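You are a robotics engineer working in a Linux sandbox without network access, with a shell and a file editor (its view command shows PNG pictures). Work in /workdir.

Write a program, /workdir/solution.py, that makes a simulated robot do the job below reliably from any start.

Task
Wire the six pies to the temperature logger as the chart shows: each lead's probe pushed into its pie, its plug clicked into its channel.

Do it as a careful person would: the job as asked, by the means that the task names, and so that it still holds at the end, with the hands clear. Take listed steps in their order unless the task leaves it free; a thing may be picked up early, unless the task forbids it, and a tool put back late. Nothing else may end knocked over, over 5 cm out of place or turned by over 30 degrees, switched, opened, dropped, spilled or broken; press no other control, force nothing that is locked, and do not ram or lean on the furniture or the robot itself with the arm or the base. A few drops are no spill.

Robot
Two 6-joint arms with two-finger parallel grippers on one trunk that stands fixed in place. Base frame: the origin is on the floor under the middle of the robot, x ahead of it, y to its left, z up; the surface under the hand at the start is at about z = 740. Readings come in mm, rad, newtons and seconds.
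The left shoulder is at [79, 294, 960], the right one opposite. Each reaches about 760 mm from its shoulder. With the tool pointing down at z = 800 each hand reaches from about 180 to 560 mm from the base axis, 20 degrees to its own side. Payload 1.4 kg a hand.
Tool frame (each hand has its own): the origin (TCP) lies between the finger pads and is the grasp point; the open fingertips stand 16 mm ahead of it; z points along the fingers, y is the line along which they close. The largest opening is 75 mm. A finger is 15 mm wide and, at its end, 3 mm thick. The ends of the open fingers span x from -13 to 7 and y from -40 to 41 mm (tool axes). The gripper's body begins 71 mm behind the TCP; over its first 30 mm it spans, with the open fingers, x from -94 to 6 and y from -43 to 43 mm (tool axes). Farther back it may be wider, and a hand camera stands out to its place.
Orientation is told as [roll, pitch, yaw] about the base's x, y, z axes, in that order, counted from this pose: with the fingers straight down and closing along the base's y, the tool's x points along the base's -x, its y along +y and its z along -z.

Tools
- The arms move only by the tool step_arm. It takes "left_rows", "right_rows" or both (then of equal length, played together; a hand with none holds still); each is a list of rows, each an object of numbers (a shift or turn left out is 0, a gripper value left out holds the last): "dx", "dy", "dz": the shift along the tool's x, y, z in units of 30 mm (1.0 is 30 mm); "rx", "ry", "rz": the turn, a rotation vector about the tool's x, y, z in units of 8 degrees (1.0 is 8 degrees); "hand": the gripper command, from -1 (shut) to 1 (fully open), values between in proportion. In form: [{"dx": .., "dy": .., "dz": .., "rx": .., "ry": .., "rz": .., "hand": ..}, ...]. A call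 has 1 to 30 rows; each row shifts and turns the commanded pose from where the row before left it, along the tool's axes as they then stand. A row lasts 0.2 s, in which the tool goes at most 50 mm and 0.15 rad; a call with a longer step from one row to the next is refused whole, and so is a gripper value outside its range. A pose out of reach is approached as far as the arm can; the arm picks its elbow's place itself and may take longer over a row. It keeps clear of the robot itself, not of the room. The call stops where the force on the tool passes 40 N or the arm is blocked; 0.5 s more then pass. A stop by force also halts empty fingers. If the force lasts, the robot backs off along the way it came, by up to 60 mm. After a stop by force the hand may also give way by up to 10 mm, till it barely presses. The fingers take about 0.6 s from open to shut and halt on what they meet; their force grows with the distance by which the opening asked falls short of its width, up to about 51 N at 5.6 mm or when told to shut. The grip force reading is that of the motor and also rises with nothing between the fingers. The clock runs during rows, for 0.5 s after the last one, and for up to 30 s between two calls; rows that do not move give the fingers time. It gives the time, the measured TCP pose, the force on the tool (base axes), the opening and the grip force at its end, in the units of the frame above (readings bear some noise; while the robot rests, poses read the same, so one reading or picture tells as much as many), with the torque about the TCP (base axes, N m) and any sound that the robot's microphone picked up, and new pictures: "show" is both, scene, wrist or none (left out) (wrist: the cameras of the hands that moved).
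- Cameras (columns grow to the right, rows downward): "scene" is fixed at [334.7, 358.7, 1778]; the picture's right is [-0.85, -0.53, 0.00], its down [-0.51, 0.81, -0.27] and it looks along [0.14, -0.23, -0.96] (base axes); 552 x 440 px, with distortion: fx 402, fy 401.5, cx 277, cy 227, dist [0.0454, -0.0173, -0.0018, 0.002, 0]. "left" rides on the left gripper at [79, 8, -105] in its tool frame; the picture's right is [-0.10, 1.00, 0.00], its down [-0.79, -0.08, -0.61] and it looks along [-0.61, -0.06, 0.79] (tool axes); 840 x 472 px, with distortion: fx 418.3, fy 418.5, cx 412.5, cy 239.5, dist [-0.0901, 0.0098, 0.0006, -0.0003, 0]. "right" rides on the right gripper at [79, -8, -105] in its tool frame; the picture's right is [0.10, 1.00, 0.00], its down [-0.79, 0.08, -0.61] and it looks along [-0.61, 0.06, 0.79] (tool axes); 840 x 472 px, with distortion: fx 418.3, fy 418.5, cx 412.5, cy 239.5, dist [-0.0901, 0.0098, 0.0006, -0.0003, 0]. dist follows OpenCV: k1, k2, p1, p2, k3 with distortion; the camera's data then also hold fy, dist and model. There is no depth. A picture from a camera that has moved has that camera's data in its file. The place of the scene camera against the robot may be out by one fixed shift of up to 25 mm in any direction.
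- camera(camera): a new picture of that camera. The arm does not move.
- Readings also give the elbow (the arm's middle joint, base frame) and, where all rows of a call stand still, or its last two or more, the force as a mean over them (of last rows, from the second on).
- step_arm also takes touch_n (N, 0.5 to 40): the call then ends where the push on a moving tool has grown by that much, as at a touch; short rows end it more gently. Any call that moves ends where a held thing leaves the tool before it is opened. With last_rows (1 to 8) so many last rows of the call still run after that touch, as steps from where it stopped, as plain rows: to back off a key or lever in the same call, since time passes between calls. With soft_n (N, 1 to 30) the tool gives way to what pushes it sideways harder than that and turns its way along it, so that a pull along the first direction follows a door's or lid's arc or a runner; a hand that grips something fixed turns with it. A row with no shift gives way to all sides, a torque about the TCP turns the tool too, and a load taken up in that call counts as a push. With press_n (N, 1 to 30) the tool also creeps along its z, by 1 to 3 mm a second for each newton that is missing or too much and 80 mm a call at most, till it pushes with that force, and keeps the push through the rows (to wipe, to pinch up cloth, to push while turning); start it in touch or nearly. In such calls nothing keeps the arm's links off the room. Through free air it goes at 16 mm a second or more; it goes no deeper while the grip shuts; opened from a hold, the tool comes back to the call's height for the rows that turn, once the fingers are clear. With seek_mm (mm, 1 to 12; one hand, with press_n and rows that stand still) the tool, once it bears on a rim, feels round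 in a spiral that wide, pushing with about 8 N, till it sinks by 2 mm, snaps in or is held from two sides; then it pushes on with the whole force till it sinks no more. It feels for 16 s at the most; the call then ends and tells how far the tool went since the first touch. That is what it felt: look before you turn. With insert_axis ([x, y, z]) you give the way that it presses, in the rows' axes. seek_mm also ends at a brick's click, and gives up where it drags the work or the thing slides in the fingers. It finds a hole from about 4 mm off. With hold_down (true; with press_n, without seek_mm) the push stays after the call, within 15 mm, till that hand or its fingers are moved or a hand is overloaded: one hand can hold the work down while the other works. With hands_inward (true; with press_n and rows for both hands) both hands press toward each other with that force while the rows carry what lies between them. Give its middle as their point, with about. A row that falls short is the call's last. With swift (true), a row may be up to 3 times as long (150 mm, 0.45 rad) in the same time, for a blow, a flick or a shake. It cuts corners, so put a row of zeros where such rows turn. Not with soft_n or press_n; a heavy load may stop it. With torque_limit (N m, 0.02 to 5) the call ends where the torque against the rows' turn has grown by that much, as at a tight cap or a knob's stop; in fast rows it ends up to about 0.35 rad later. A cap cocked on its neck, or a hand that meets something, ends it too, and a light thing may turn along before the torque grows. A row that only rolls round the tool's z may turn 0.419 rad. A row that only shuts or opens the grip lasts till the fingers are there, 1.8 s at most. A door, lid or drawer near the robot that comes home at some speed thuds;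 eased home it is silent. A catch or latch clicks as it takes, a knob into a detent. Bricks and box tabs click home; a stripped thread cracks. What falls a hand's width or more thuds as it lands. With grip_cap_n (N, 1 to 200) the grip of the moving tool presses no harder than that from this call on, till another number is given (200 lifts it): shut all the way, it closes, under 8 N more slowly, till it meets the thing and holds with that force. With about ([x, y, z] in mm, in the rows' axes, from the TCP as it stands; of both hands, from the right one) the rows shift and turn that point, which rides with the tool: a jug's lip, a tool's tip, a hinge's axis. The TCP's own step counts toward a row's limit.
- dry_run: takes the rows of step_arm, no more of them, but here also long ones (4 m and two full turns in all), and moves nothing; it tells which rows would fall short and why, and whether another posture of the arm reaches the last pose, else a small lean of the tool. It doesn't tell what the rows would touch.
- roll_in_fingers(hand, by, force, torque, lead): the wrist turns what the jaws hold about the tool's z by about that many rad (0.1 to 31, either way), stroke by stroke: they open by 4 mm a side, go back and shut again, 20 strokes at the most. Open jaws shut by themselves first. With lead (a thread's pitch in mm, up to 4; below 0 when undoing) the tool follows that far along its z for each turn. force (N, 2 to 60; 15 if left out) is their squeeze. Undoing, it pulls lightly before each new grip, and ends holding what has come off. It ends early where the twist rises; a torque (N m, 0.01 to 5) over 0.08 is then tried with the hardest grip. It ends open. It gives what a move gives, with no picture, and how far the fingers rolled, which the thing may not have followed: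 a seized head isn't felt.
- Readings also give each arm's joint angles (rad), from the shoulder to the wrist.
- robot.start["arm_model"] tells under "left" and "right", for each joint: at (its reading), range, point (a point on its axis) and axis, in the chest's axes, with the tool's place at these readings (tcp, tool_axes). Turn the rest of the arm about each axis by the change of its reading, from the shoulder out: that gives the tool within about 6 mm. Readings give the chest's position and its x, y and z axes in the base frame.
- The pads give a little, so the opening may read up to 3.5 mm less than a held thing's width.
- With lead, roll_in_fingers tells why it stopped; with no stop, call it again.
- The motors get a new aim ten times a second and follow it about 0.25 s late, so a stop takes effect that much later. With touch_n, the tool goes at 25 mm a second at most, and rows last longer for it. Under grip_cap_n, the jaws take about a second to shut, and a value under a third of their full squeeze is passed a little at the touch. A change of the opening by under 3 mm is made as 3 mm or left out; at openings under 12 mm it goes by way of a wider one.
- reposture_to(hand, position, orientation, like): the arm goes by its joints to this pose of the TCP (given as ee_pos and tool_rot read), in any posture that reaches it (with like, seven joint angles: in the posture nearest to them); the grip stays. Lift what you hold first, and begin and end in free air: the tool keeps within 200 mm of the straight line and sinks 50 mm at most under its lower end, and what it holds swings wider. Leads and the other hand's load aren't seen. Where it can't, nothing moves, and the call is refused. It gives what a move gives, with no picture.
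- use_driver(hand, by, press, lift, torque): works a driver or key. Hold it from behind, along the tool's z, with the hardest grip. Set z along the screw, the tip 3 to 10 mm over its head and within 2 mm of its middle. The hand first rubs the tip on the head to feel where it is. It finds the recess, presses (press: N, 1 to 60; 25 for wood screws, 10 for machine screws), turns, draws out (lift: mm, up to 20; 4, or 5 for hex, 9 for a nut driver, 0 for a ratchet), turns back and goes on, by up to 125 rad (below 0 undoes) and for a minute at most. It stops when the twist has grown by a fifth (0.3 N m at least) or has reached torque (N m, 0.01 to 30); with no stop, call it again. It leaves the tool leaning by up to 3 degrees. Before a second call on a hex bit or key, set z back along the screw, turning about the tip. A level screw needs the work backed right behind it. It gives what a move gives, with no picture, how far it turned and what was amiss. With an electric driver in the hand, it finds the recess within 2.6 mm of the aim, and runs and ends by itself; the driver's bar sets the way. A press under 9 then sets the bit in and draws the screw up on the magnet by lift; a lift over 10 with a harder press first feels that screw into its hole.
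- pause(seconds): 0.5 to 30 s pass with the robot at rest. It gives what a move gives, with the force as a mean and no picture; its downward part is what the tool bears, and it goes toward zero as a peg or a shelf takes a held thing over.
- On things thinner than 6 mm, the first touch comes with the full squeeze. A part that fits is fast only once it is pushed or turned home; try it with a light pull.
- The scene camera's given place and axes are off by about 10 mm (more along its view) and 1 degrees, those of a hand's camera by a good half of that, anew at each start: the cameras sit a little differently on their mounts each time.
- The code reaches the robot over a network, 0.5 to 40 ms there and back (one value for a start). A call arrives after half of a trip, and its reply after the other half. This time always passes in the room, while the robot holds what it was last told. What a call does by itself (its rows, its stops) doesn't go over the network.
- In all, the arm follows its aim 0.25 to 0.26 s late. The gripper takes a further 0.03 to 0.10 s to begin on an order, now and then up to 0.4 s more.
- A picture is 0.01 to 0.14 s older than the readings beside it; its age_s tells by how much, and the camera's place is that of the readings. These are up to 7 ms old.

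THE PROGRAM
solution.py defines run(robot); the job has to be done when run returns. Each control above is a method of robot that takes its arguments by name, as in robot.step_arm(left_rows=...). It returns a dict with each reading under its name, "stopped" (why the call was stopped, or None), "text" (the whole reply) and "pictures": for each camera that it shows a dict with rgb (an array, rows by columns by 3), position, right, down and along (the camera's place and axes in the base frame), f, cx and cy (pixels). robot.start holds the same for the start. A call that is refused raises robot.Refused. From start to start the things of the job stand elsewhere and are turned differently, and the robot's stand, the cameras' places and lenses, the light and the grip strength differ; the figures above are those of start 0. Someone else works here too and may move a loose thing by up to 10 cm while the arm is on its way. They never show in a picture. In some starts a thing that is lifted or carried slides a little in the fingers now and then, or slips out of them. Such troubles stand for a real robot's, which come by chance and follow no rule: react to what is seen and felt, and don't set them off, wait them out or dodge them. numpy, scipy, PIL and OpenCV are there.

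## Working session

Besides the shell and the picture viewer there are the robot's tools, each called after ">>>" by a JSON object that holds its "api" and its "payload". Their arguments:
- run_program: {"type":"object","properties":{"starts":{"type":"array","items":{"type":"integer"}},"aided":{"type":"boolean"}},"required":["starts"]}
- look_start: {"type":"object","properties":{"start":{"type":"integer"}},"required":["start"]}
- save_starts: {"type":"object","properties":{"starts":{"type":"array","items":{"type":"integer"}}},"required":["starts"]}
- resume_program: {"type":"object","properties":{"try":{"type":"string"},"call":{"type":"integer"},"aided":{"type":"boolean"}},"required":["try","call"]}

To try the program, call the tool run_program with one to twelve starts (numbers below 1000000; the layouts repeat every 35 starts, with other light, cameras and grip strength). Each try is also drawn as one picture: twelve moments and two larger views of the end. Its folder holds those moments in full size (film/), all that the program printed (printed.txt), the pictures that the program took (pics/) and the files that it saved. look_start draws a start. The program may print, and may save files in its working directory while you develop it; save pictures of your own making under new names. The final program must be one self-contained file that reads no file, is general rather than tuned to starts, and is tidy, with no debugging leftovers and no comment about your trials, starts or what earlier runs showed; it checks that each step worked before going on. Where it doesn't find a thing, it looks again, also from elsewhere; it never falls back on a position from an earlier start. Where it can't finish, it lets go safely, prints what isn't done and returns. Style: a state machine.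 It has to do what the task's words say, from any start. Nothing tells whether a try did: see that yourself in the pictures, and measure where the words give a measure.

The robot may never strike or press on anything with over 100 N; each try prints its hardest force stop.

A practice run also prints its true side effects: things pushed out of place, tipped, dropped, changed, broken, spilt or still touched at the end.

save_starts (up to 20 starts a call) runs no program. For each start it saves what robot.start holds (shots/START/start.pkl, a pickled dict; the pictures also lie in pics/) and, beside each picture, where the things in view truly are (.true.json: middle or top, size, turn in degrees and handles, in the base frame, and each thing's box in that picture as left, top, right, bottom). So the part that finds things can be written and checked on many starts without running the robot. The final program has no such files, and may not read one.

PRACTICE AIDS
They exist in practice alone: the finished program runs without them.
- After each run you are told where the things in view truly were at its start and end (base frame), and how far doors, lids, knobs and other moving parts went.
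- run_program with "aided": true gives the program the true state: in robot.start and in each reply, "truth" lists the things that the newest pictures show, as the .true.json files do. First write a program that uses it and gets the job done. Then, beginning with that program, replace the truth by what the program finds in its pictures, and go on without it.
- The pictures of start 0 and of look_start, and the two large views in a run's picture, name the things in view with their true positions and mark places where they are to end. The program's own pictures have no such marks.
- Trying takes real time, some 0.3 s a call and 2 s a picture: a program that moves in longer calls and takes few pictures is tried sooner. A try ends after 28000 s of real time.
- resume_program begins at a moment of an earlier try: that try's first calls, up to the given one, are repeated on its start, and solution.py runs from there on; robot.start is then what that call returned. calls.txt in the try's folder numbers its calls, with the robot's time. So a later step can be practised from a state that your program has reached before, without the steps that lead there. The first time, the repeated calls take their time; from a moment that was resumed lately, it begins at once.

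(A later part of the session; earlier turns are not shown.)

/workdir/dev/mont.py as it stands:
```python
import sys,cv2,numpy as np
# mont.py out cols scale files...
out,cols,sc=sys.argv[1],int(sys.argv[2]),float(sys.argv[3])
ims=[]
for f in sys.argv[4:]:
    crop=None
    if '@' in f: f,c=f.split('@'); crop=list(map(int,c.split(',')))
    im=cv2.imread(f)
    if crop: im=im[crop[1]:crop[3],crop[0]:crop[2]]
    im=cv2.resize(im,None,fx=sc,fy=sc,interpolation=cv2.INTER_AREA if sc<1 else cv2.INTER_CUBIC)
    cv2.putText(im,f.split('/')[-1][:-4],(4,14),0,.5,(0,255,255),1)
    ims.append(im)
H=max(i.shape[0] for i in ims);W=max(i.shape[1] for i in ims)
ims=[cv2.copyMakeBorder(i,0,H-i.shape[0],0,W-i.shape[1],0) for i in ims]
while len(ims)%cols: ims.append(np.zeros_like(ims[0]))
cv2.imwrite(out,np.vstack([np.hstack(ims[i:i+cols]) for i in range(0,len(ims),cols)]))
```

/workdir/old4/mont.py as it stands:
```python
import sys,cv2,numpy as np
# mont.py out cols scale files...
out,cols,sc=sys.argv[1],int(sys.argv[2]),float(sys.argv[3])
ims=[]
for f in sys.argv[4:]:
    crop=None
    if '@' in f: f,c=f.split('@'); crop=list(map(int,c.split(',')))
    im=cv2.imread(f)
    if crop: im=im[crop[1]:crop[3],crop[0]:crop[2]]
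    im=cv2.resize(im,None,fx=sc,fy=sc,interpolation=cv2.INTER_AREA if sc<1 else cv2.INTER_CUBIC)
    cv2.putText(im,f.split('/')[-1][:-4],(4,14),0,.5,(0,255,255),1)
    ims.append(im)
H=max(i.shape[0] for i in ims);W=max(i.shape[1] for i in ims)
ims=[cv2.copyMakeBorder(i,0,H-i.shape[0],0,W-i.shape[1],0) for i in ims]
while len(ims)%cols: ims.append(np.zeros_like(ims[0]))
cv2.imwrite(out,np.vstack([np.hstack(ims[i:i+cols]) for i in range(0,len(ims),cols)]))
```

```bash
cd /workdir && cat dev/p8_job.py; cat dev/harness.py
```

```text
# ---------------------------------------------------------------- the job

# The chart: each lead's colour, its pie and its channel.
CHART = {"blue": ("A", 5), "black": ("B", 2), "purple": ("C", 6), "red": ("D", 3), "green": ("E", 1), "white": ("F", 4)}
# The leads that are laid out on either side, from the tin outward. In this order none is drawn across another's ends.
LEADS = {"right": ("black", "white", "purple"), "left": ("green", "blue", "red")}


class Task:
    """One end to be put into its hole."""

    def __init__(self, arm, colour, kind):
        self.arm, self.colour, self.kind = arm, colour, kind
        pie, channel = CHART[colour]
        self.hole = "ABCDEF".index(pie) if kind == "probe" else 5 + channel
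        self.partner = None                  # the lead's other end
        self.done = False
        self.failures = 0

    def __str__(self):
        return "the %s %s" % (self.colour, self.kind)


class Job:
    """The state machine. Each state is a method that returns the name of the next one."""

    TRIES = 4
    AFTER_TROUBLE = {"survey": "survey", "plan": "choose", "regrip": "retreat", "release": "retreat", "recover": "retreat",
                     "retreat": "choose", "inspect": "finish", "finish": None}

    def __init__(self, robot):
        self.rig = Rig(robot)
        self.tasks = []
        self.state = "survey"
        self.surveys = 0
        self.task = self.arm = self.end = self.held = self.landing = self.hole = None
        self.pinned = False                  # whether the lead of the end that is sought runs under the logger
        self.stances = []                    # those tried with the end that is held

    def run(self):
        while self.state:
            H.state(self)  # dev
            try:
                self.state = getattr(self, self.state)()
            except (Trouble, self.rig.robot.Refused) as trouble:
                print("%s: %s" % (self.state, trouble))
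                H.log("TROUBLE", trouble)  # dev
                self.state = self.AFTER_TROUBLE.get(self.state, "recover")

    def survey(self):
        rig, self.surveys = self.rig, self.surveys + 1
        if self.surveys > 2:
            return "finish"
        survey(rig)
        across = np.r_[PIE_GRID[:, 1], SOCKET_ROW[:, 1]]
        for colour in LEADS["right"] + LEADS["left"]:
            arm = rig.left if colour in LEADS["left"] else rig.right
            probe, plug = Task(arm, colour, "probe"), Task(arm, colour, "plug")
            probe.partner, plug.partner = plug, probe
            # The end whose hole is nearer to the lead's side goes first: it drags the other end least.
            self.tasks += sorted((probe, plug), key=lambda task: -arm.side * across[task.hole])
        return "plan"

    def plan(self):
        """If the logger stands on the first left lead, that goes first of all, while a hand can hold the logger down."""
        self.task = next(task for task in self.tasks if task.arm is self.rig.left)
        self.arm = self.task.arm
        self.seek()
        if self.pinned:
            self.tasks.sort(key=lambda task: task.colour != self.task.colour)
        return "choose"

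    def choose(self):
        waiting = [task for task in self.tasks if task.hole not in self.rig.standing and task.failures < self.TRIES]
        if not waiting:
            return "inspect"
        self.task = min(waiting, key=lambda task: task.failures // 2)
        if self.arm not in (None, self.task.arm):
            go_home(self.rig, self.arm)
        self.arm, self.held, self.stances, self.rig.snapped = self.task.arm, None, [], False
        return "seek"

    def seek(self):
        task, arm = self.task, self.arm
        last = task.partner.hole in self.rig.standing
        out = min(230 + 75 * LEADS[arm.name].index(task.colour), 280 if last else 400)
        hint = np.array([380, self.rig.tin[1] + arm.side * out, AXIS_Z])
        kinds = (task.kind,) if last else (task.kind, task.partner.kind)
        self.end = seek(self.rig, arm, task.colour, kinds, hint)
        self.pinned = self.end.pinned and not self.rig.standing
        return "approach"

    def approach(self):
        self.end, *self.landing = approach(self.rig, self.arm, self.task.colour, self.end)
        return "pick"

    def pick(self):
        self.held = pick(self.arm, self.task.colour, self.end, *self.landing)
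        return "tow" if self.pinned else "lift"

    def tow(self):
        tow_clear(self.rig, self.arm)
        return "lift"

    def lift(self):
        self.held = lift(self.arm, self.task.colour, self.held)
        if self.held.grip[0] < -5 - 2 * self.task.failures:
            raise Trouble("%s sits too near the edge of the pads" % self.task)
        return "swing"

    def swing(self):
        rig, arm, task = self.rig, self.arm, self.task
        swings = plan_swing(rig, arm, self.held, task.hole)
        tether = rig.holes[task.partner.hole] + 42 * UP if task.partner.hole in rig.standing else None
        meet(rig, arm, self.held, tether)
        self.held = pivot(rig, arm, task.colour, self.held, *swings)
        part(rig, arm)
        self.held = in_hand(arm.look(), task.colour, self.held, (6, 3, 1, 0, 1), (4, 2.5, 2, .7, 2), trust=.5)
        return "hover"

    def hover(self):
        self.hole, stance = hover(self.rig, self.arm, self.held, self.task.hole, self.stances)
        self.stances.append(stance)
        return "enter"

    def enter(self):
        task, self.rig.snapped = self.task, False
        self.held, entered = enter(self.rig, self.arm, task.colour, self.held, task.hole, self.hole, self.stances[-1])
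        if not entered and len(self.stances) == 3:
            raise Trouble("%s does not find its hole" % task)
        return "push" if entered else "hover"

    def push(self):
        for _ in range(3):
            if push_home(self.rig, self.arm, self.held):
                return "release"
            if not holding(self.arm):
                raise Trouble("%s has left the fingers" % self.task)
            loosen(self.arm)                 # this lets the end line up with its hole
            self.arm.stay(opening=0, grip_cap_n=FULL_GRIP)
        raise Trouble("%s does not snap in" % self.task)

    def regrip(self):
        task = self.task
        withdraw(self.arm)
        self.held = take_again(self.rig, self.arm, task.colour, self.held, task.hole)
        return "push"

    def release(self):
        self.task.done, self.held = self.rig.snapped, None
        self.rig.standing.add(self.task.hole)
        withdraw(self.arm)
        rise(self.arm, OVER_LEADS)
        H.draw(self.arm.look(), [], "left", sc=1)  # dev
        return "choose"

    def recover(self):
        """Lay down what the hand holds, or leave it where it is if it is fast in its hole."""
        rig, arm, task = self.rig, self.arm, self.task
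        task.failures += 1
        H.draw(arm.look(), [], "trouble", sc=1)  # dev
        arm.relax()
        if abs(rig.other(arm).pose[0][1] - home_pose(rig.other(arm))[0][1]) > 40:
            part(rig, arm)
        if self.held is None or not holding(arm):
            return "regrip" if self.stances and task.failures < self.TRIES else "retreat"
        arm.stay(opening=0, grip_cap_n=FULL_GRIP)
        entered = norm(self.held.carried(*arm.pose).along(PIN_LENGTH[task.kind] / 2) - rig.holes[task.hole]) < 18
        if entered and (rig.snapped or not draw_out(arm)):
            arm.relax()
            return "release"
        rise(arm, OVER_ENDS)
        set_down(rig, arm, self.held, self.end.grip)
        return "retreat"

    def retreat(self):
        """Take both hands home, open, and see whether tin and logger are still in their places."""
        rig, arm = self.rig, self.arm
        arm.relax()
        arm.stay(2, opening=max(arm.width, RELEASE_OPENING))
        rise(arm, OVER_LEADS)
        go_home(rig)
        look_over(rig)
        return "choose"

    def inspect(self):
        """See that no end has come out again."""
        go_home(self.rig)
        empty = look_over(self.rig)
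        self.rig.standing -= empty
        for task in self.tasks:
            if task.hole in empty:
                task.done, task.failures = False, task.failures + 1
        return "choose" if empty else "finish"

    def finish(self):
        left = [str(task) for task in self.tasks if not task.done] if self.tasks else ["all of the wiring"]
        print("not done: " + ", ".join(left) if left else "all six pies are wired")
        go_home(self.rig)


def run(robot):
    robot = H.wrap(robot)  # dev
    Job(robot).run()
# development only: logging proxy + checkpoints
import pickle, time, glob, os, json
import numpy as np
np.set_printoptions(precision=1,suppress=True,linewidth=200)
class Proxy:
    def __init__(s,robot):
        s.__dict__['r']=robot; s.start=robot.start; s.Refused=robot.Refused; s.n=0; s.t=robot.start['t']; s.last=robot.start; s.truth={}; s.npic=0
        s.note(robot.start)
    def note(s,o):
        for t in o.get('truth',[]): s.truth[t['name']]=t
    def __getstate__(s): return dict(n=s.n,t=s.t,truth=s.truth,npic=s.npic)
    def __setstate__(s,d): s.__dict__.update(d)
    def __getattr__(s,name):
        if name.startswith('_') or name=='r': raise AttributeError(name)
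        def f(**k):
            o=getattr(s.r,name)(**k); s.n+=1; s.note(o)
            if 't' in o: s.t=o['t']; s.last=o
            with open('trace.txt','a') as fh:
                extra=[l for l in o['text'].split('\n') if not l.startswith(('left','right','chest','t:'))]
                kk={a:(len(b) if a.endswith('rows') else b) for a,b in k.items()}
                hs=[h for h in('left','right') if h+'_rows' in k and h+'_ee_pos' in o]
                print(s.n,s.t,name,kk,*[f"{o[h+'_ee_pos']} F{o[h+'_force']} w{o[h+'_width']} g{o[h+'_gripper_force']}" for h in hs],*extra if name!='camera' else [],file=fh)
            return o
        return f
ROBOT=None
def log(*a):
    with open('log.txt','a') as fh: print(f'[{ROBOT.n} {ROBOT.t:.0f}]',*a,file=fh)
def wrap(robot):
    global ROBOT; ROBOT=Proxy(robot); return ROBOT
def save(obj,tag):
    os.makedirs('ck',exist_ok=True)
    for a in getattr(obj,'rig',obj).arms:
        for v in a.sightings: v.rgb=np.zeros((1,1,3),np.uint8)
    pickle.dump(obj,open(f'ck/{ROBOT.n}_{tag}.pkl','wb')); log('checkpoint',tag)
def load(path,robot):
    global ROBOT
    obj=pickle.load(open(glob.glob('/workdir/runs/'+path)[0],'rb'))
    p=obj.robot if hasattr(obj,'robot') else obj.rig.robot
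    p.__dict__['r']=robot; p.start=robot.start; p.Refused=robot.Refused; p.last=robot.start; ROBOT=p
    return obj
def draw(view,ends,name=None,crop=None,sc=2,pts=()):
    import cv2, core
    im=(255*(view.rgb[...,::-1]/255.)**.7).astype(np.uint8)
    im=cv2.resize(im,None,fx=sc,fy=sc,interpolation=cv2.INTER_CUBIC)
    P=lambda p:tuple(np.round((view.project(p)+.5)*sc*8-4).astype(int).tolist())
    for e,col in zip(ends,[(0,255,255),(255,0,255),(255,255,0),(0,0,255)]*3):
        L=core.BODY_LENGTH[e.kind]
        for s,t in [(0,5.5),(0,-5.5),(-L,5.5),(-L,-5.5),(-L/2,5.5),(-L/2,-5.5),(0,0),(core.PIN_LENGTH[e.kind],0)]:
            cv2.circle(im,P(e.strip(view,np.array(float(s)),np.array(float(t)))),12,col,-1,cv2.LINE_AA,3)
    for p in pts: cv2.circle(im,P(p),12,(0,255,0),-1,cv2.LINE_AA,3)
    if crop:
        c=(view.project(ends[0].front if len(ends) else pts[0])*sc).astype(int); h=crop*sc
        im=cv2.copyMakeBorder(im,h,h,h,h,0); c=np.clip(c,0,np.array(view.rgb.shape[1::-1])*sc); im=im[c[1]:c[1]+2*h,c[0]:c[0]+2*h]
    if name: os.makedirs('dbg',exist_ok=True); cv2.imwrite(f'dbg/{ROBOT.n:04d}_{name}.png',im)
    return im

def seen(view):
    import copy
    v=copy.copy(view); del v.rgb; v.arm=view.arm.name; v.mount=view.arm.camera_mount; v.n=ROBOT.n; v.tag=TAG
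    v.truth=ROBOT.last.get('truth'); v.tin,v.logger=view.arm.rig.tin,view.arm.rig.logger
    with open('views.pkl','ab') as fh: pickle.dump(v,fh)
TAG=''
def truth_end(colour,kind):
    t=ROBOT.truth.get(f'{colour} {kind}')
    return t and (t['centre'],t.get('yaw',0)+90,t.get('tilt'))

def record(name,item):
    with open(name+'.pkl','ab') as fh: pickle.dump((ROBOT.n,item),fh)
def records(path):
    with open(path,'rb') as fh:
        while True:
            try: yield pickle.load(fh)
            except EOFError: return
STOP=None
def state(job):
    global TAG
    t=job.task; TAG=f"{t.colour}_{t.kind}_{job.state}" if t and job.state!='choose' else job.state
    tr=t and ROBOT.truth.get(f'{t.colour} {t.kind}')
    log('STATE',TAG,f'cpu{time.process_time():.0f}',*((tr['centre'],tr.get('tilt')) if tr and job.state in('choose','approach','recover') else ()))
    if job.state!='survey':
        os.makedirs('ck',exist_ok=True); pickle.dump(job,open(f'ck/{ROBOT.n}_{TAG}.pkl','wb'))
    if STOP and STOP(job): job.state='finish'
```

```bash
cd /workdir && ls runs/034_start369/pics | tail -5; ls runs/034_start369; python3 dev/mont.py tmp/m.png 2 0.9 $(for k in 369 381 334 229; do ls runs/034_start$k/pics/*left.png | tail -1; done)
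```

```text
088_left.png
123_left.json
123_left.png
124_left.json
124_left.png
calls.txt
ck
dbg
film
film.png
log.txt
pics
printed.txt
solution.py
trace.txt
views.pkl
```

View /workdir/tmp/m.png

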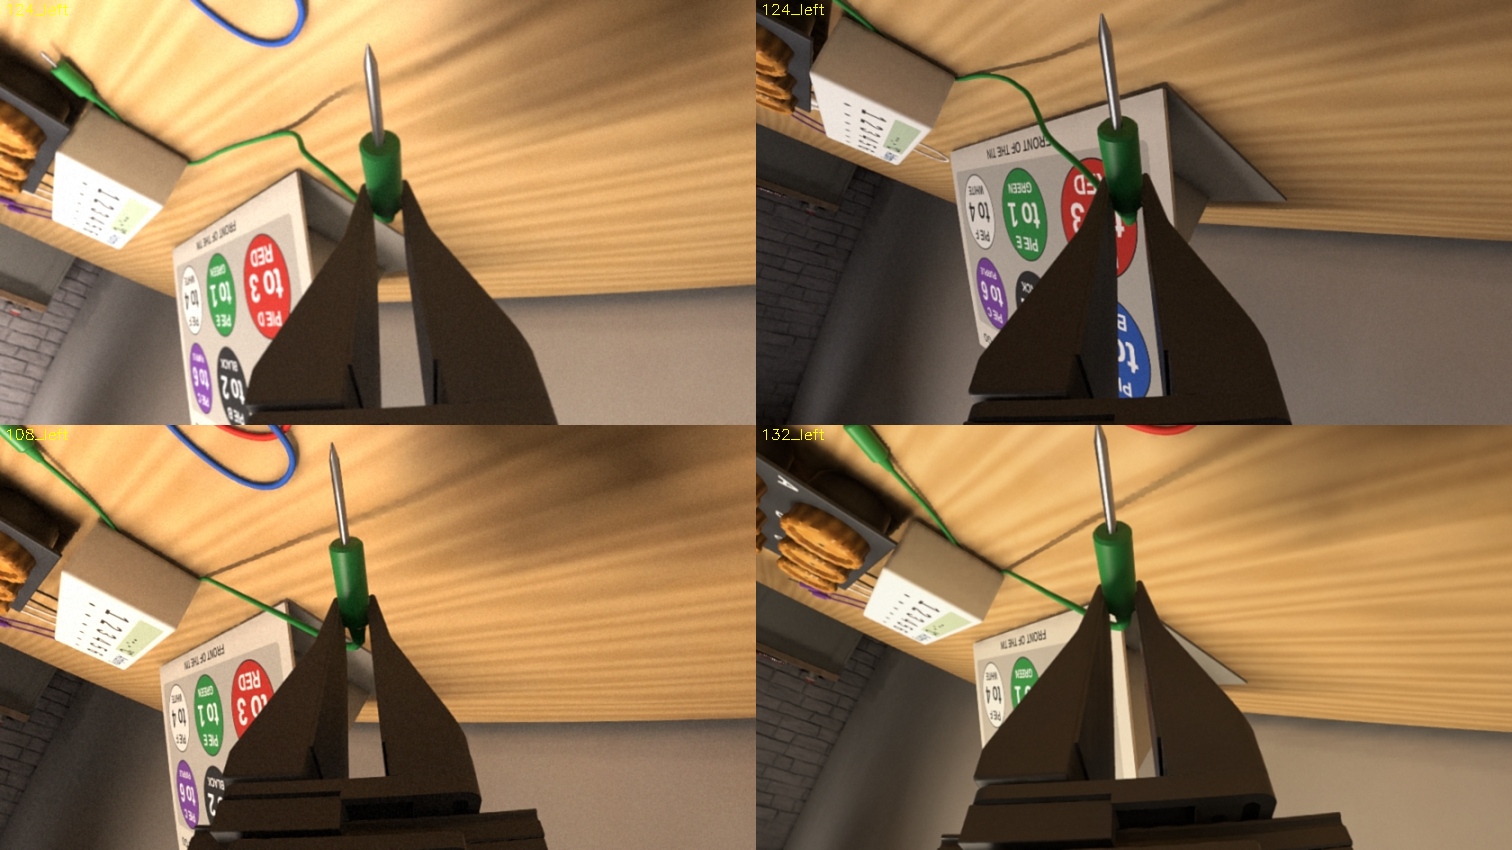

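```bash
cd /workdir && cat > tmp/z.py <<'E'
import cv2,glob,numpy as np
out=[]
for k in (369,381,334,229,299,311):
    f=sorted(glob.glob(f'runs/034_start{k}/pics/*left.png'))[-1]
    im=cv2.imread(f)[0:300,0:330]
    out.append(cv2.resize(im,None,fx=1.7,fy=1.7,interpolation=cv2.INTER_CUBIC))
cv2.imwrite('tmp/m.png',np.vstack([np.hstack(out[:3]),np.hstack(out[3:])]))
E
python3 tmp/z.py; ls shots | head -50; ls shots/19 shots/19/pics
```

```text
0
1
10
11
12
13
14
15
16
17
18
19
2
20
21
22
23
24
25
26
27
28
29
3
30
31
32
33
34
35
36
37
38
39
4
5
6
7
8
9
shots/19:
pics
start.pkl

shots/19/pics:
000_left.json
000_left.png
000_left.true.json
000_right.json
000_right.png
000_right.true.json
000_scene.json
000_scene.png
000_scene.true.json
```

View /workdir/tmp/m.png

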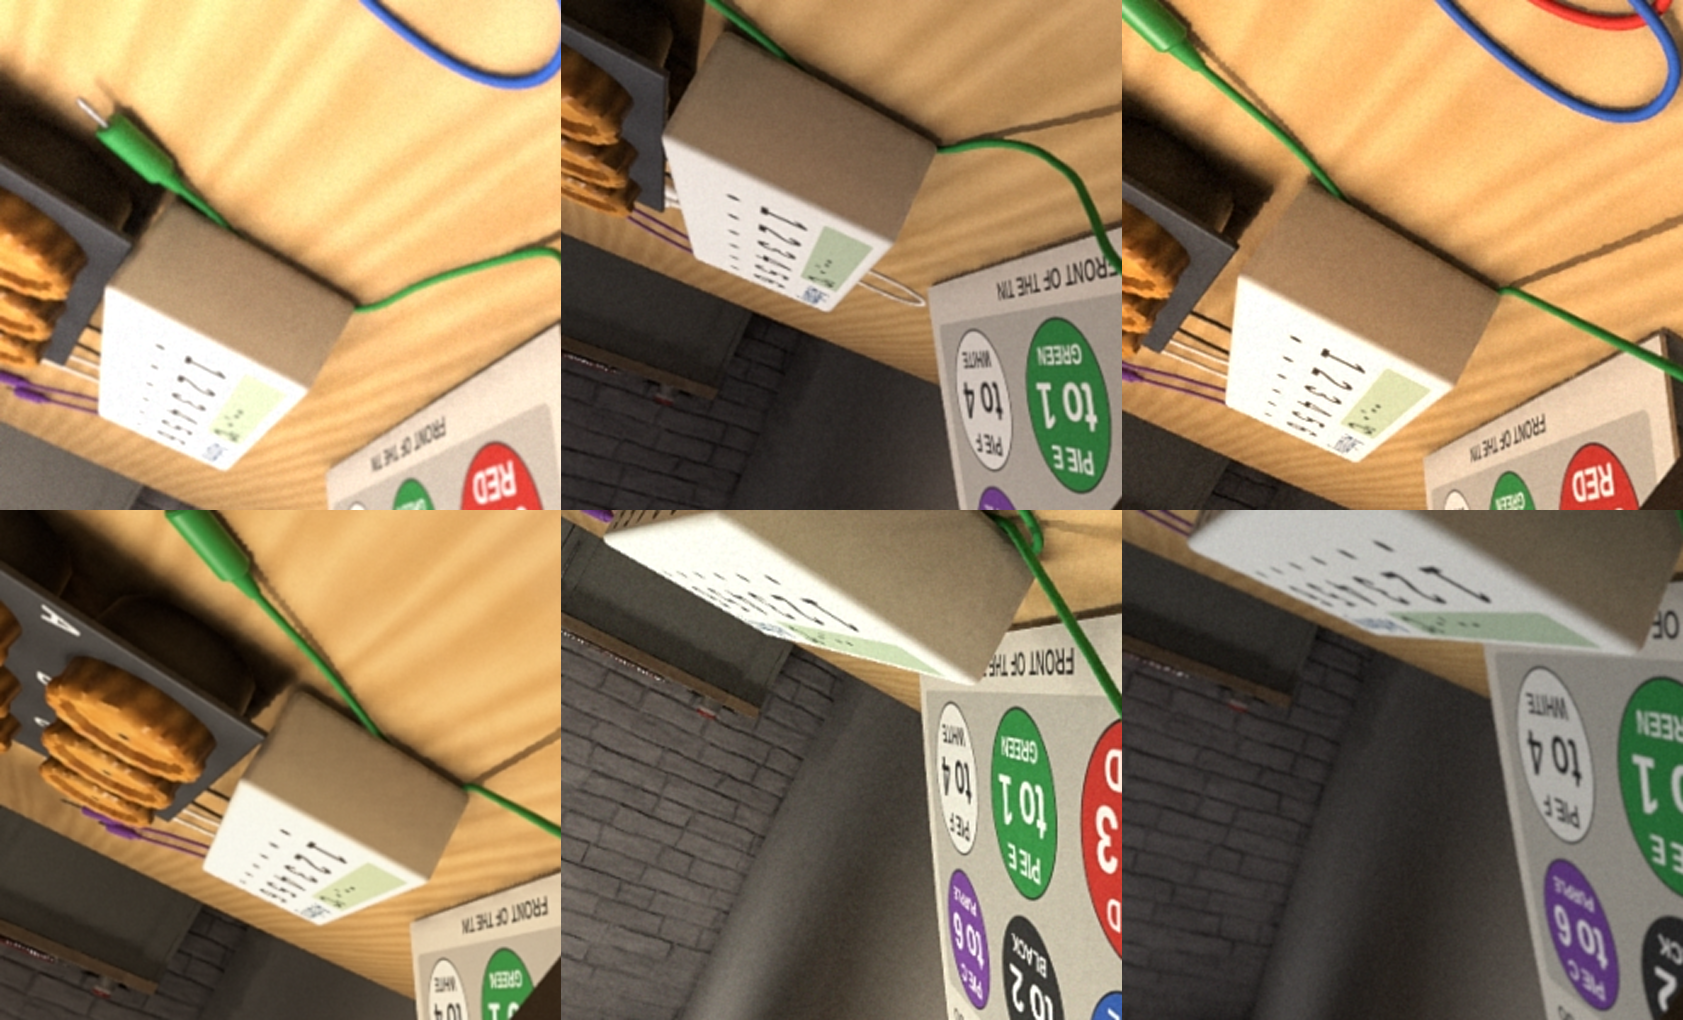

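```bash
cd /workdir && grep -h -A1 underneath runs/034_start{229,241,264,276}/log.txt | cut -c1-220 | head -24; cat dev/p4_survey.py | sed -n 150,280p
```

```text
[68 61] underneath 21 0
[68 61] underneath -7 0.27008668
[68 61] ends green | plug [364.8 193.7 745.9] -33 q0.72 s1.10 l0.59 f1.00 True | probe [389.3 223.1 745.9] -34 q0.69 s1.07 l0.20 f1.00 True
[70 63] underneath -7 0.19020249
[70 63] underneath 23 1.0
[70 63] ends green | probe [389.6 223.  745.9] -34 q0.82 s1.22 l0.39 f1.00 True | plug [365.8 193.4 745.9] -34 q0.78 s1.05 l0.51 f1.00 True
--
[66 60] underneath 13 0.99944
[66 60] ends green | plug [409.9 170.2 745.9] -24 q0.65 s1.09 l0.62 f1.00 True | probe [427.7 204.  745.9] -24 q0.64 s1.09 l0.21 f1.00 True
[68 62] underneath -17 1.0
[68 62] underneath 15 1.0
[68 62] ends green | probe [428.1 203.3 745.9] -24 q0.81 s1.19 l0.37 f1.00 True | plug [409.4 170.  745.9] -25 q0.79 s1.14 l0.56 f1.00 True
--
[64 59] underneath 21 0
[64 59] underneath -6 0
[64 59] ends green | plug [366.6 192.3 745.9] -34 q0.75 s1.14 l0.56 f1.00 True | probe [391.1 221.7 745.9] -34 q0.70 s1.10 l0.22 f1.00 True
[66 60] underneath -6 0.1619642
[66 60] underneath 25 1.0
[66 60] ends green | probe [389.8 221.7 745.9] -34 q0.82 s1.22 l0.33 f1.00 True | plug [366.  192.2 745.9] -35 q0.74 s1.04 l0.44 f1.00 True
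--
[64 58] underneath -19 1.0
[64 58] underneath 13 1.0
[64 58] ends green | probe [428.4 206.6 745.9] -24 q0.71 s1.15 l0.22 f1.00 True | plug [411.  172.7 745.9] -24 q0.69 s1.13 l0.46 f1.00 True
[66 60] underneath -18 1.0
    STEP = 1.5
    # The kind of hole, the index of the first, their pattern, the height and the outline.
    SHAPES = {"tin": ("pie", 0, PIE_GRID, PIE_Z, (-96, 81, -128, 128)),
              "logger": ("socket", 6, SOCKET_ROW, SOCKET_Z, (-34, 62, -127, 127))}

    def __init__(self, rig, name, views):
        self.rig, self.name = rig, name
        self.kind, self.first, self.pattern, self.z, self.outline = self.SHAPES[name]
        detail, weight = np.moveaxis([self.patch(view, self.detail(view), self.pose, 0) for view in views], 1, 0)
        self.look = np.float32(detail.sum(0) / (weight.sum(0) + .5))

    @property
    def pose(self):
        return getattr(self.rig, self.name)

    def detail(self, view):
        """The picture's brightness or, for the tin, warmth; and where the hand leaves it in view."""
        red, green, blue = cv2.split(np.log(view.rgb + np.float32(15)))
        return np.dstack([green if self.name == "logger" else red - blue, 1 - silhouette(view, own_hand(view))])

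    def patch(self, view, detail, pose, margin):
        """The contrasts on the top as it would be at a pose, and their weights."""
        x0, x1, y0, y1 = self.outline + margin * np.array([-1, 1, -1, 1])
        values, seen = view.sample(placed(plane_grid(x0, x1, y0, y1, 0, self.STEP), pose, self.z), detail)
        level, weight = values[..., 0], values[..., 1] * seen
        blur = lambda sigma: cv2.GaussianBlur(level * weight, (0, 0), sigma) / (cv2.GaussianBlur(weight, (0, 0), sigma) + 1e-3)
        return np.tanh(3 * (blur(1) - blur(7 if self.name == "logger" else 22))) * weight, weight

    def match(self, view, reach=114):
        """The pose at which the view shows the top best, and by how much that beats its present pose."""
        detail, turns, scores = self.detail(view), np.arange(-24, 25, 3), []
        overlap = lambda a, b: cv2.matchTemplate(a, b, cv2.TM_CCORR)
        for degrees in turns:
            new, weight = self.patch(view, detail, self.pose + [0, 0, degrees], reach)
            energy = overlap(new ** 2, np.ones_like(self.look)) * (overlap(weight, self.look ** 2) + .3 * np.sum(self.look ** 2))
            scores.append(overlap(new, self.look) / np.sqrt(np.maximum(energy, 1)))
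        scores, middle = np.array(scores), int(reach / self.STEP)
        k, i, j = np.unravel_index(scores.argmax(), scores.shape)
        pose = self.pose + [0, 0, turns[k]]
        pose[:2] = placed(np.array([i - middle, j - middle, 0]) * self.STEP, pose, 0)[:2]
        here = scores[len(turns) // 2, middle - 1:middle + 2, middle - 1:middle + 2].max()
        H.log("match", self.name, pose - self.pose, f"{scores.max():.2f} here {here:.2f}")  # dev
        return pose, scores.max(), scores.max() - here

    def holes_seen(self, view, pose, taken=False, within=10.5):
        """{index in the pattern: place} of the free holes, or the taken ones, that show near their places at a pose."""
        pixels = find_holes(view, self.kind, pose, (100, 130))
        if not len(pixels):
            return {}
        sought = [k for k in range(6) if (self.first + k in self.rig.standing) == taken]
        offsets = view.on_plane(pixels, self.z) - placed(self.pattern, pose, self.z)[sought, None]
        nearest = {k: row[norm(row).argmin()] for k, row in zip(sought, offsets) if norm(row).min() < within}
        return {k: placed(self.pattern[k], pose, self.z) + offset for k, offset in nearest.items()}

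    def hole_near(self, view, index, place):
        """Where, level with a place at which it is expected, a view shows a hole or its neighbours put it; else None."""
        pixels = find_holes(view, self.kind, place, (25, 25))
        gaps = norm(np.cross(view.rays(pixels), place - view.pos)) if len(pixels) else np.array([np.inf])
        if gaps.min() < 5.5:
            return view.on_plane(pixels[gaps.argmin()], place[2])
        seen = self.sight(view, index)
        return None if seen is None else view.on_plane(view.project(seen), place[2])

    def fitted(self, pose, seen):
        """The pose, corrected by holes that were seen."""
        indices, places = list(seen), np.reshape(list(seen.values()), (-1, 3))
        misfit = lambda x: np.r_[(placed(self.pattern[indices], pose + x, self.z) - places).ravel() / .5, x / [6, 6, 1.5]]
        return pose + least_squares(misfit, np.zeros(3), loss="soft_l1").x

    def track(self, view):
        """Take note if the view shows that the top has been moved; whether it shows the top at all."""
        pose, seen = self.pose, self.holes_seen(view, self.pose)
        if len(seen) < (2 if self.name == "logger" else 4):
            found, score, gain = self.match(view)
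            if score > .42 and gain > .22:
                pose, seen = found, self.holes_seen(view, found)
            elif not seen and score - gain < .3:
                return False
        pose = self.fitted(pose, seen)
        if norm(placed(self.pattern, pose, 0) - placed(self.pattern, self.pose, 0)).max() > 8:
            H.log("MOVED", self.name, pose - self.pose, list(seen))  # dev
            setattr(self.rig, self.name, pose)
        return True

    def sight(self, view, index):
        """Where a hole is by this view's reckoning, even if only its neighbours show; None if they do not."""
        seen, k = self.holes_seen(view, self.pose), index - self.first
        holes = placed(self.pattern, self.pose, self.z)
        H.log("holes", index, {self.first + j: (place - holes[j])[:2].round(1).tolist() for j, place in seen.items()})  # dev
        while k in seen or len(seen) > 1:
            fitted, points, pixels = copy.copy(view), holes[list(seen)], view.project(list(seen.values()))
            if self.rig.fit_view(fitted, points, pixels, (2.5, .7)) < 1.5:
                return view.pos + view.R @ ((holes[k] - fitted.pos) @ fitted.R)
            del seen[max(seen, key=lambda j: norm(seen[j] - holes[j]))]
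        return None


def look_over(rig):
    """Look at tin and logger from above, to find them again if they have been moved; the taken holes that are empty."""
    arm, empty = rig.left if rig.tin[1] > 0 else rig.right, set()
    for top in rig.tops:
        arm.move(viewpoint(arm, np.r_[top.pose[:2], top.z], 320, -10 * arm.side, 0, ahead=8), opening=0)
        view = arm.look()
        top.track(view)
        empty |= {top.first + k for k in top.holes_seen(view, top.pose, taken=True, within=4)}
        H.draw(view, [], "over", sc=1)  # dev
    go_home(rig, arm)
    H.log("empty", empty)  # dev
    return empty


def survey(rig):
    """Find tin and logger, and calibrate both arms on them."""
    for arm in rig.arms:
        arm.sightings = []
    go_home(rig)
    measure_hands(rig)
    first = find_tin(rig)
    find_logger(rig, first)
    for arm in (first, rig.other(first)):
        calibrate_arm(rig, arm)
        go_home(rig, arm)
    if not rig.row_is_known():
        raise Trouble("the sockets are never seen all together")
    views = rig.left.sightings + rig.right.sightings
    rig.tops = Top(rig, "tin", views), Top(rig, "logger", views)
    for arm in rig.arms: arm.sightings = []  # dev
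```

```bash
cd /workdir && python3 dev/mont.py tmp/m.png 2 0.9 $(for k in 229 241; do ls runs/034_start$k/dbg/*ends.png | head -1; done)
```

```text
(no output)
```

View /workdir/tmp/m.png

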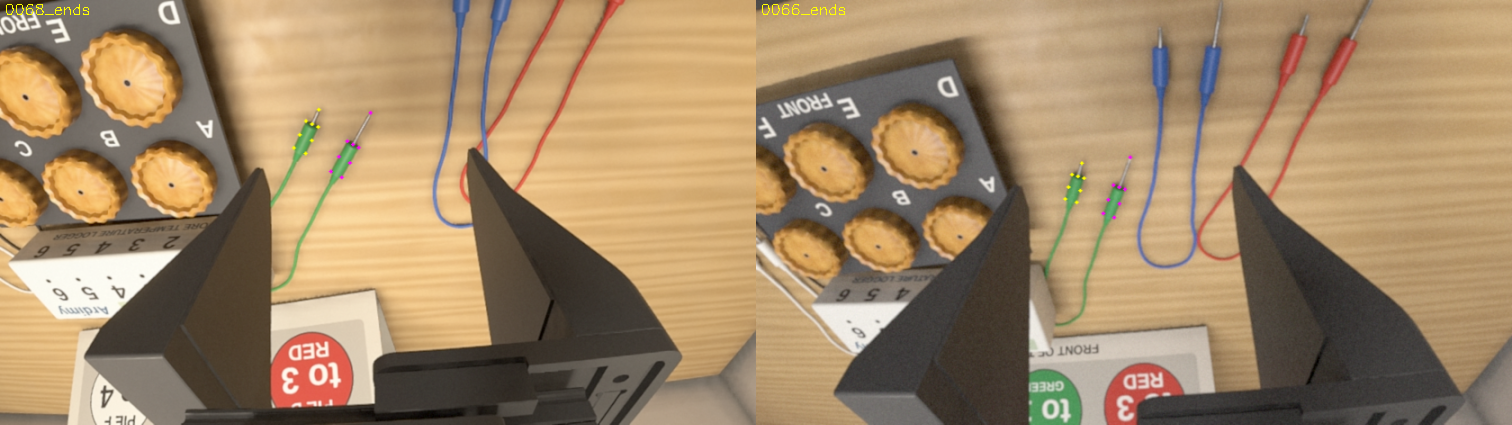

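```bash
cd /workdir && cat dev/sub.py; sed -n 1,150p dev/p4_survey.py; grep -n "def hand_parts" -A22 dev/p3_ends.py
```

```text
def sub(name,*pairs):
    import glob
    f=glob.glob(f'/workdir/dev/{name}_*.py')[0]; s=open(f).read()
    for a,b in zip(pairs[::2],pairs[1::2]):
        assert s.count(a)==1,(name,s.count(a),a)
        s=s.replace(a,b)
    open(f,'w').write(s)
def fn(name,func,new):
    """replace a whole top-level function or method"""
    import glob,re
    f=glob.glob(f'/workdir/dev/{name}_*.py')[0]; s=open(f).read()
    m=re.search(r'^( *)def '+func+r'\(',s,re.M); ind=m.group(1)
    e=re.search(r'\n\n+(?= {0,%d}[^ \n])'%len(ind),s[m.start():])
    end=m.start()+e.start() if e else len(s.rstrip('\n'))
    open(f,'w').write(s[:m.start()]+new.strip('\n')+s[end:])


# ---------------------------------------------------------------- survey

def home_pose(arm):
    return np.array([270.0, arm.side * 350, 950]), leaning(0, 0)


def go_home(rig, *arms):
    rig.drive({arm: arm.path([home_pose(arm)]) for arm in arms or rig.arms})
    for arm in arms or rig.arms:
        if not arm.in_step:
            arm.get_in_step()


def nearest_in_reach(arm, p, R, toward):
    """The first pose with some room to the joints' limits on the way from (p, R) to another pose."""
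    share = np.linspace(0, 1, 11)[:, None]
    ps, Rs = p + share * (toward[0] - p), R @ rot(share * rotvec(R.T @ toward[1]))
    good = arm.room(ps, Rs) > .04
    k = np.argmax(good) if good.any() else -1
    return ps[k], Rs[k]


def viewpoint(arm, target, distance, yaw, tilt, ahead=0.0):
    """A pose near the one whose camera sees target from this far, some degrees above its fingertips."""
    R = leaning(yaw, tilt)
    camera = arm.mount[0]
    sight = about_y(ahead) @ unit(FINGERTIP * [1, 0, 1] - camera)
    p = target - R @ (camera + distance * sight)
    radial = heading(target - arm.base)
    easy = arm.base * [1, 1, 0] + about_z(radial) @ [340, 0, min(p[2], 930)]
    return nearest_in_reach(arm, p, R, (easy, leaning(radial, max(tilt, 15))))


def measure_hands(rig):
    """Find where each camera sits by its fingertips, seen against the table at several openings."""
    for shift, opening in ((0, 75), (25, 45), (50, 75), (-25, 45), (75, 60), (-50, 75), (100, 45)):
        arms = [arm for arm in rig.arms if len(arm.fingertips) < 7]
        if not arms:
            return
        poses = {arm: (home_pose(arm)[0] + [abs(shift) + 30, arm.side * shift, -30], leaning(0, 0)) for arm in arms}
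        rig.drive({arm: arm.path([pose]) for arm, pose in poses.items()}, opening)
        for arm in arms:
            arm.measure_fingertips(arm.look())
    if min(len(arm.fingertips) for arm in rig.arms) < 3:
        raise Trouble("the fingertips are not seen")


def holes_from_here(arm, kind, middle, half, adjust=lambda view: None):
    """Places of the holes seen with the fingers open and shut, which hide different parts of the picture."""
    z = PIE_Z if kind == "pie" else SOCKET_Z
    found = []
    for opening in (0, FULL_OPENING) if arm.width < 30 else (FULL_OPENING, 0):
        if abs(arm.width - opening) > 5:
            arm.stay(opening=opening)
        view = arm.look()
        adjust(view)
        pixels = find_holes(view, kind, middle, half)
        for point in view.on_plane(pixels, z) if len(pixels) else []:
            if all(norm(point - other) > 4 for other in found):
                found.append(point)
        yield np.reshape(found, (-1, 3))


def pattern_pose(model, found, middle, reach, tolerance):
    """(x, y, yaw) of a pattern of six holes if all of them are among those found."""
    pairs = match_pattern(model + np.r_[middle[:2], 0], found, reach, .45, tolerance)
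    if len(pairs) < 6:
        return None
    points = found[[pairs[k] for k in range(6)]]
    centre = points.mean(0)
    factor = np.vdot(model @ [1, 1j, 0], (points - centre) @ [1, 1j, 0]) / np.sum(model ** 2)
    return np.r_[centre[:2], np.degrees(np.angle(factor))] if abs(abs(factor) - 1) < .17 else None


def find_tin(rig):
    for x, y in ((340, 30), (270, 30), (410, 30), (340, 120), (340, -60), (420, 120), (260, -60)):
        arm = rig.left if y > 0 else rig.right
        if abs(rig.other(arm).pose[0][1]) < 280:
            go_home(rig, rig.other(arm))
        arm.move(viewpoint(arm, np.array([x, y, PIE_Z]), 320, 0, 0, ahead=3))
        for found in holes_from_here(arm, "pie", (350, 30), (220, 300)):
            rig.tin = pattern_pose(PIE_GRID, found, (350, 30), 300, 10)
            if rig.tin is not None:
                return arm
    raise Trouble("the tin is not found")


def find_logger(rig, arm):
    rig.logger = rig.tin + [150, 0, 0]
    guess = np.r_[rig.logger[:2], PIE_Z]

    def adjust(view):
        pixels = find_holes(view, "pie", rig.tin, (130, 160))
        if len(pixels) >= 4:
            pairs = match_pattern(rig.holes[:6], view.on_plane(pixels, PIE_Z), 38, .15, 7)
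            if len(pairs) >= 4:
                rig.fit_view(view, rig.holes[list(pairs)], pixels[list(pairs.values())])

    for dy, yaw, distance, ahead in ((0, -10, 290, -5), (30, -25, 270, 0), (-30, 0, 260, 4), (0, -35, 240, 6)):
        arm.move(viewpoint(arm, guess + [0, dy, 0], distance, arm.side * yaw, 0, ahead))
        for found in holes_from_here(arm, "socket", guess, (100, 200), adjust):
            pose = pattern_pose(SOCKET_ROW, found, guess, 130, 3.5)
            if pose is not None:
                rig.logger = pose
                return
    raise Trouble("the logger is not found")


def drop_odd_view(rig, arm):
    """Leave out a view that is at odds with the others, as when a joint's play happened to lie on the other side."""
    views = arm.sightings

    def strain_without(odd):
        arm.sightings = [view for view in views if view is not odd]
        rig.calibrate()
        return arm.errors.strain + 20 * (odd is not None)

    strain_without(min(views + [None], key=strain_without))
    H.log("odd view", len(views), len(arm.sightings), arm.errors.strain)  # dev


def calibrate_arm(rig, arm):
    """Look at tin and logger from postures like those of the work."""
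    tin, logger = np.r_[rig.tin[:2], PIE_Z], np.r_[rig.logger[:2], SOCKET_Z]
    between = (2 * tin + logger) / 3
    radial = heading(between - arm.base)
    s = arm.side
    looks = [(between, 300, -s * 10, 0, 3), (between, 270, radial, 10, 5), (tin, 270, -s * 5, -12, 6),
             (tin, 260, radial - s * 40, 5, 8), (between + [0, s * 130, 0], 290, s * 10, 0, 0),
             (between, 270, -s * 85, 15, 8), (between, 280, radial - s * 25, 45, 16), (tin, 230, radial, 35, 10),
             (logger, 220, radial + s * 10, 35, 5), (between, 290, s * 15, 30, 12)]
    for look in looks:
        arm.move(viewpoint(arm, *look), opening=0)
        view = arm.look()
        if len(rig.identify_holes(view, *((60, .18) if len(arm.sightings) < 2 else (25, .1)))) >= 4:
            arm.sightings.append(view)
            rig.calibrate()
            if len(arm.sightings) > 3 and arm.errors.strain > 35:
                drop_odd_view(rig, arm)
    H.log("calibrated", arm.name, len(arm.sightings), arm.errors.strain)  # dev
    if len(arm.sightings) < 5:
        raise Trouble("the %s camera does not see enough of the holes" % arm.name)


class Top:
    """The top of the tin or of the logger, with the look by which it is found again if it is moved."""

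    STEP = 1.5
36:def hand_parts(width):
37-    """Corners of the convex parts of a gripper in its tool frame: both fingers and the body."""
38-    finger = np.array([[6, 0, 16], [6, 3.5, 16], [-4, 0, 16], [-4, 3.5, 16], [6, 0, -75], [6, 31, -55],
39-                       [6, 31, -75], [-80, 0, -58], [-70, 34, -50], [-60, 34, -75]]) + [0, width / 2, 0]
40-    return [finger, finger * [1, -1, 1], box_corners((-94, -60, -100), (0, 60, -57))]
41-
42-
43-def in_tool_frame(view):
44-    """The view with its camera's pose given in the frame of the hand that carries it."""
45-    view = copy.copy(view)
46-    view.pos, view.R = view.mount
47-    return view
48-
49-
50-def own_hand(view):
51-    """The parts of the hand that carries the camera, in the frame in which the view's pose is given."""
52-    p, R = view.mount
53-    return [view.pos + (part - p) @ R @ view.R.T for part in hand_parts(view.width)]
54-
55-
56-class End:
57-    """A probe or plug: the middle of its body's front face, and the direction in which its pin points."""
58-
```

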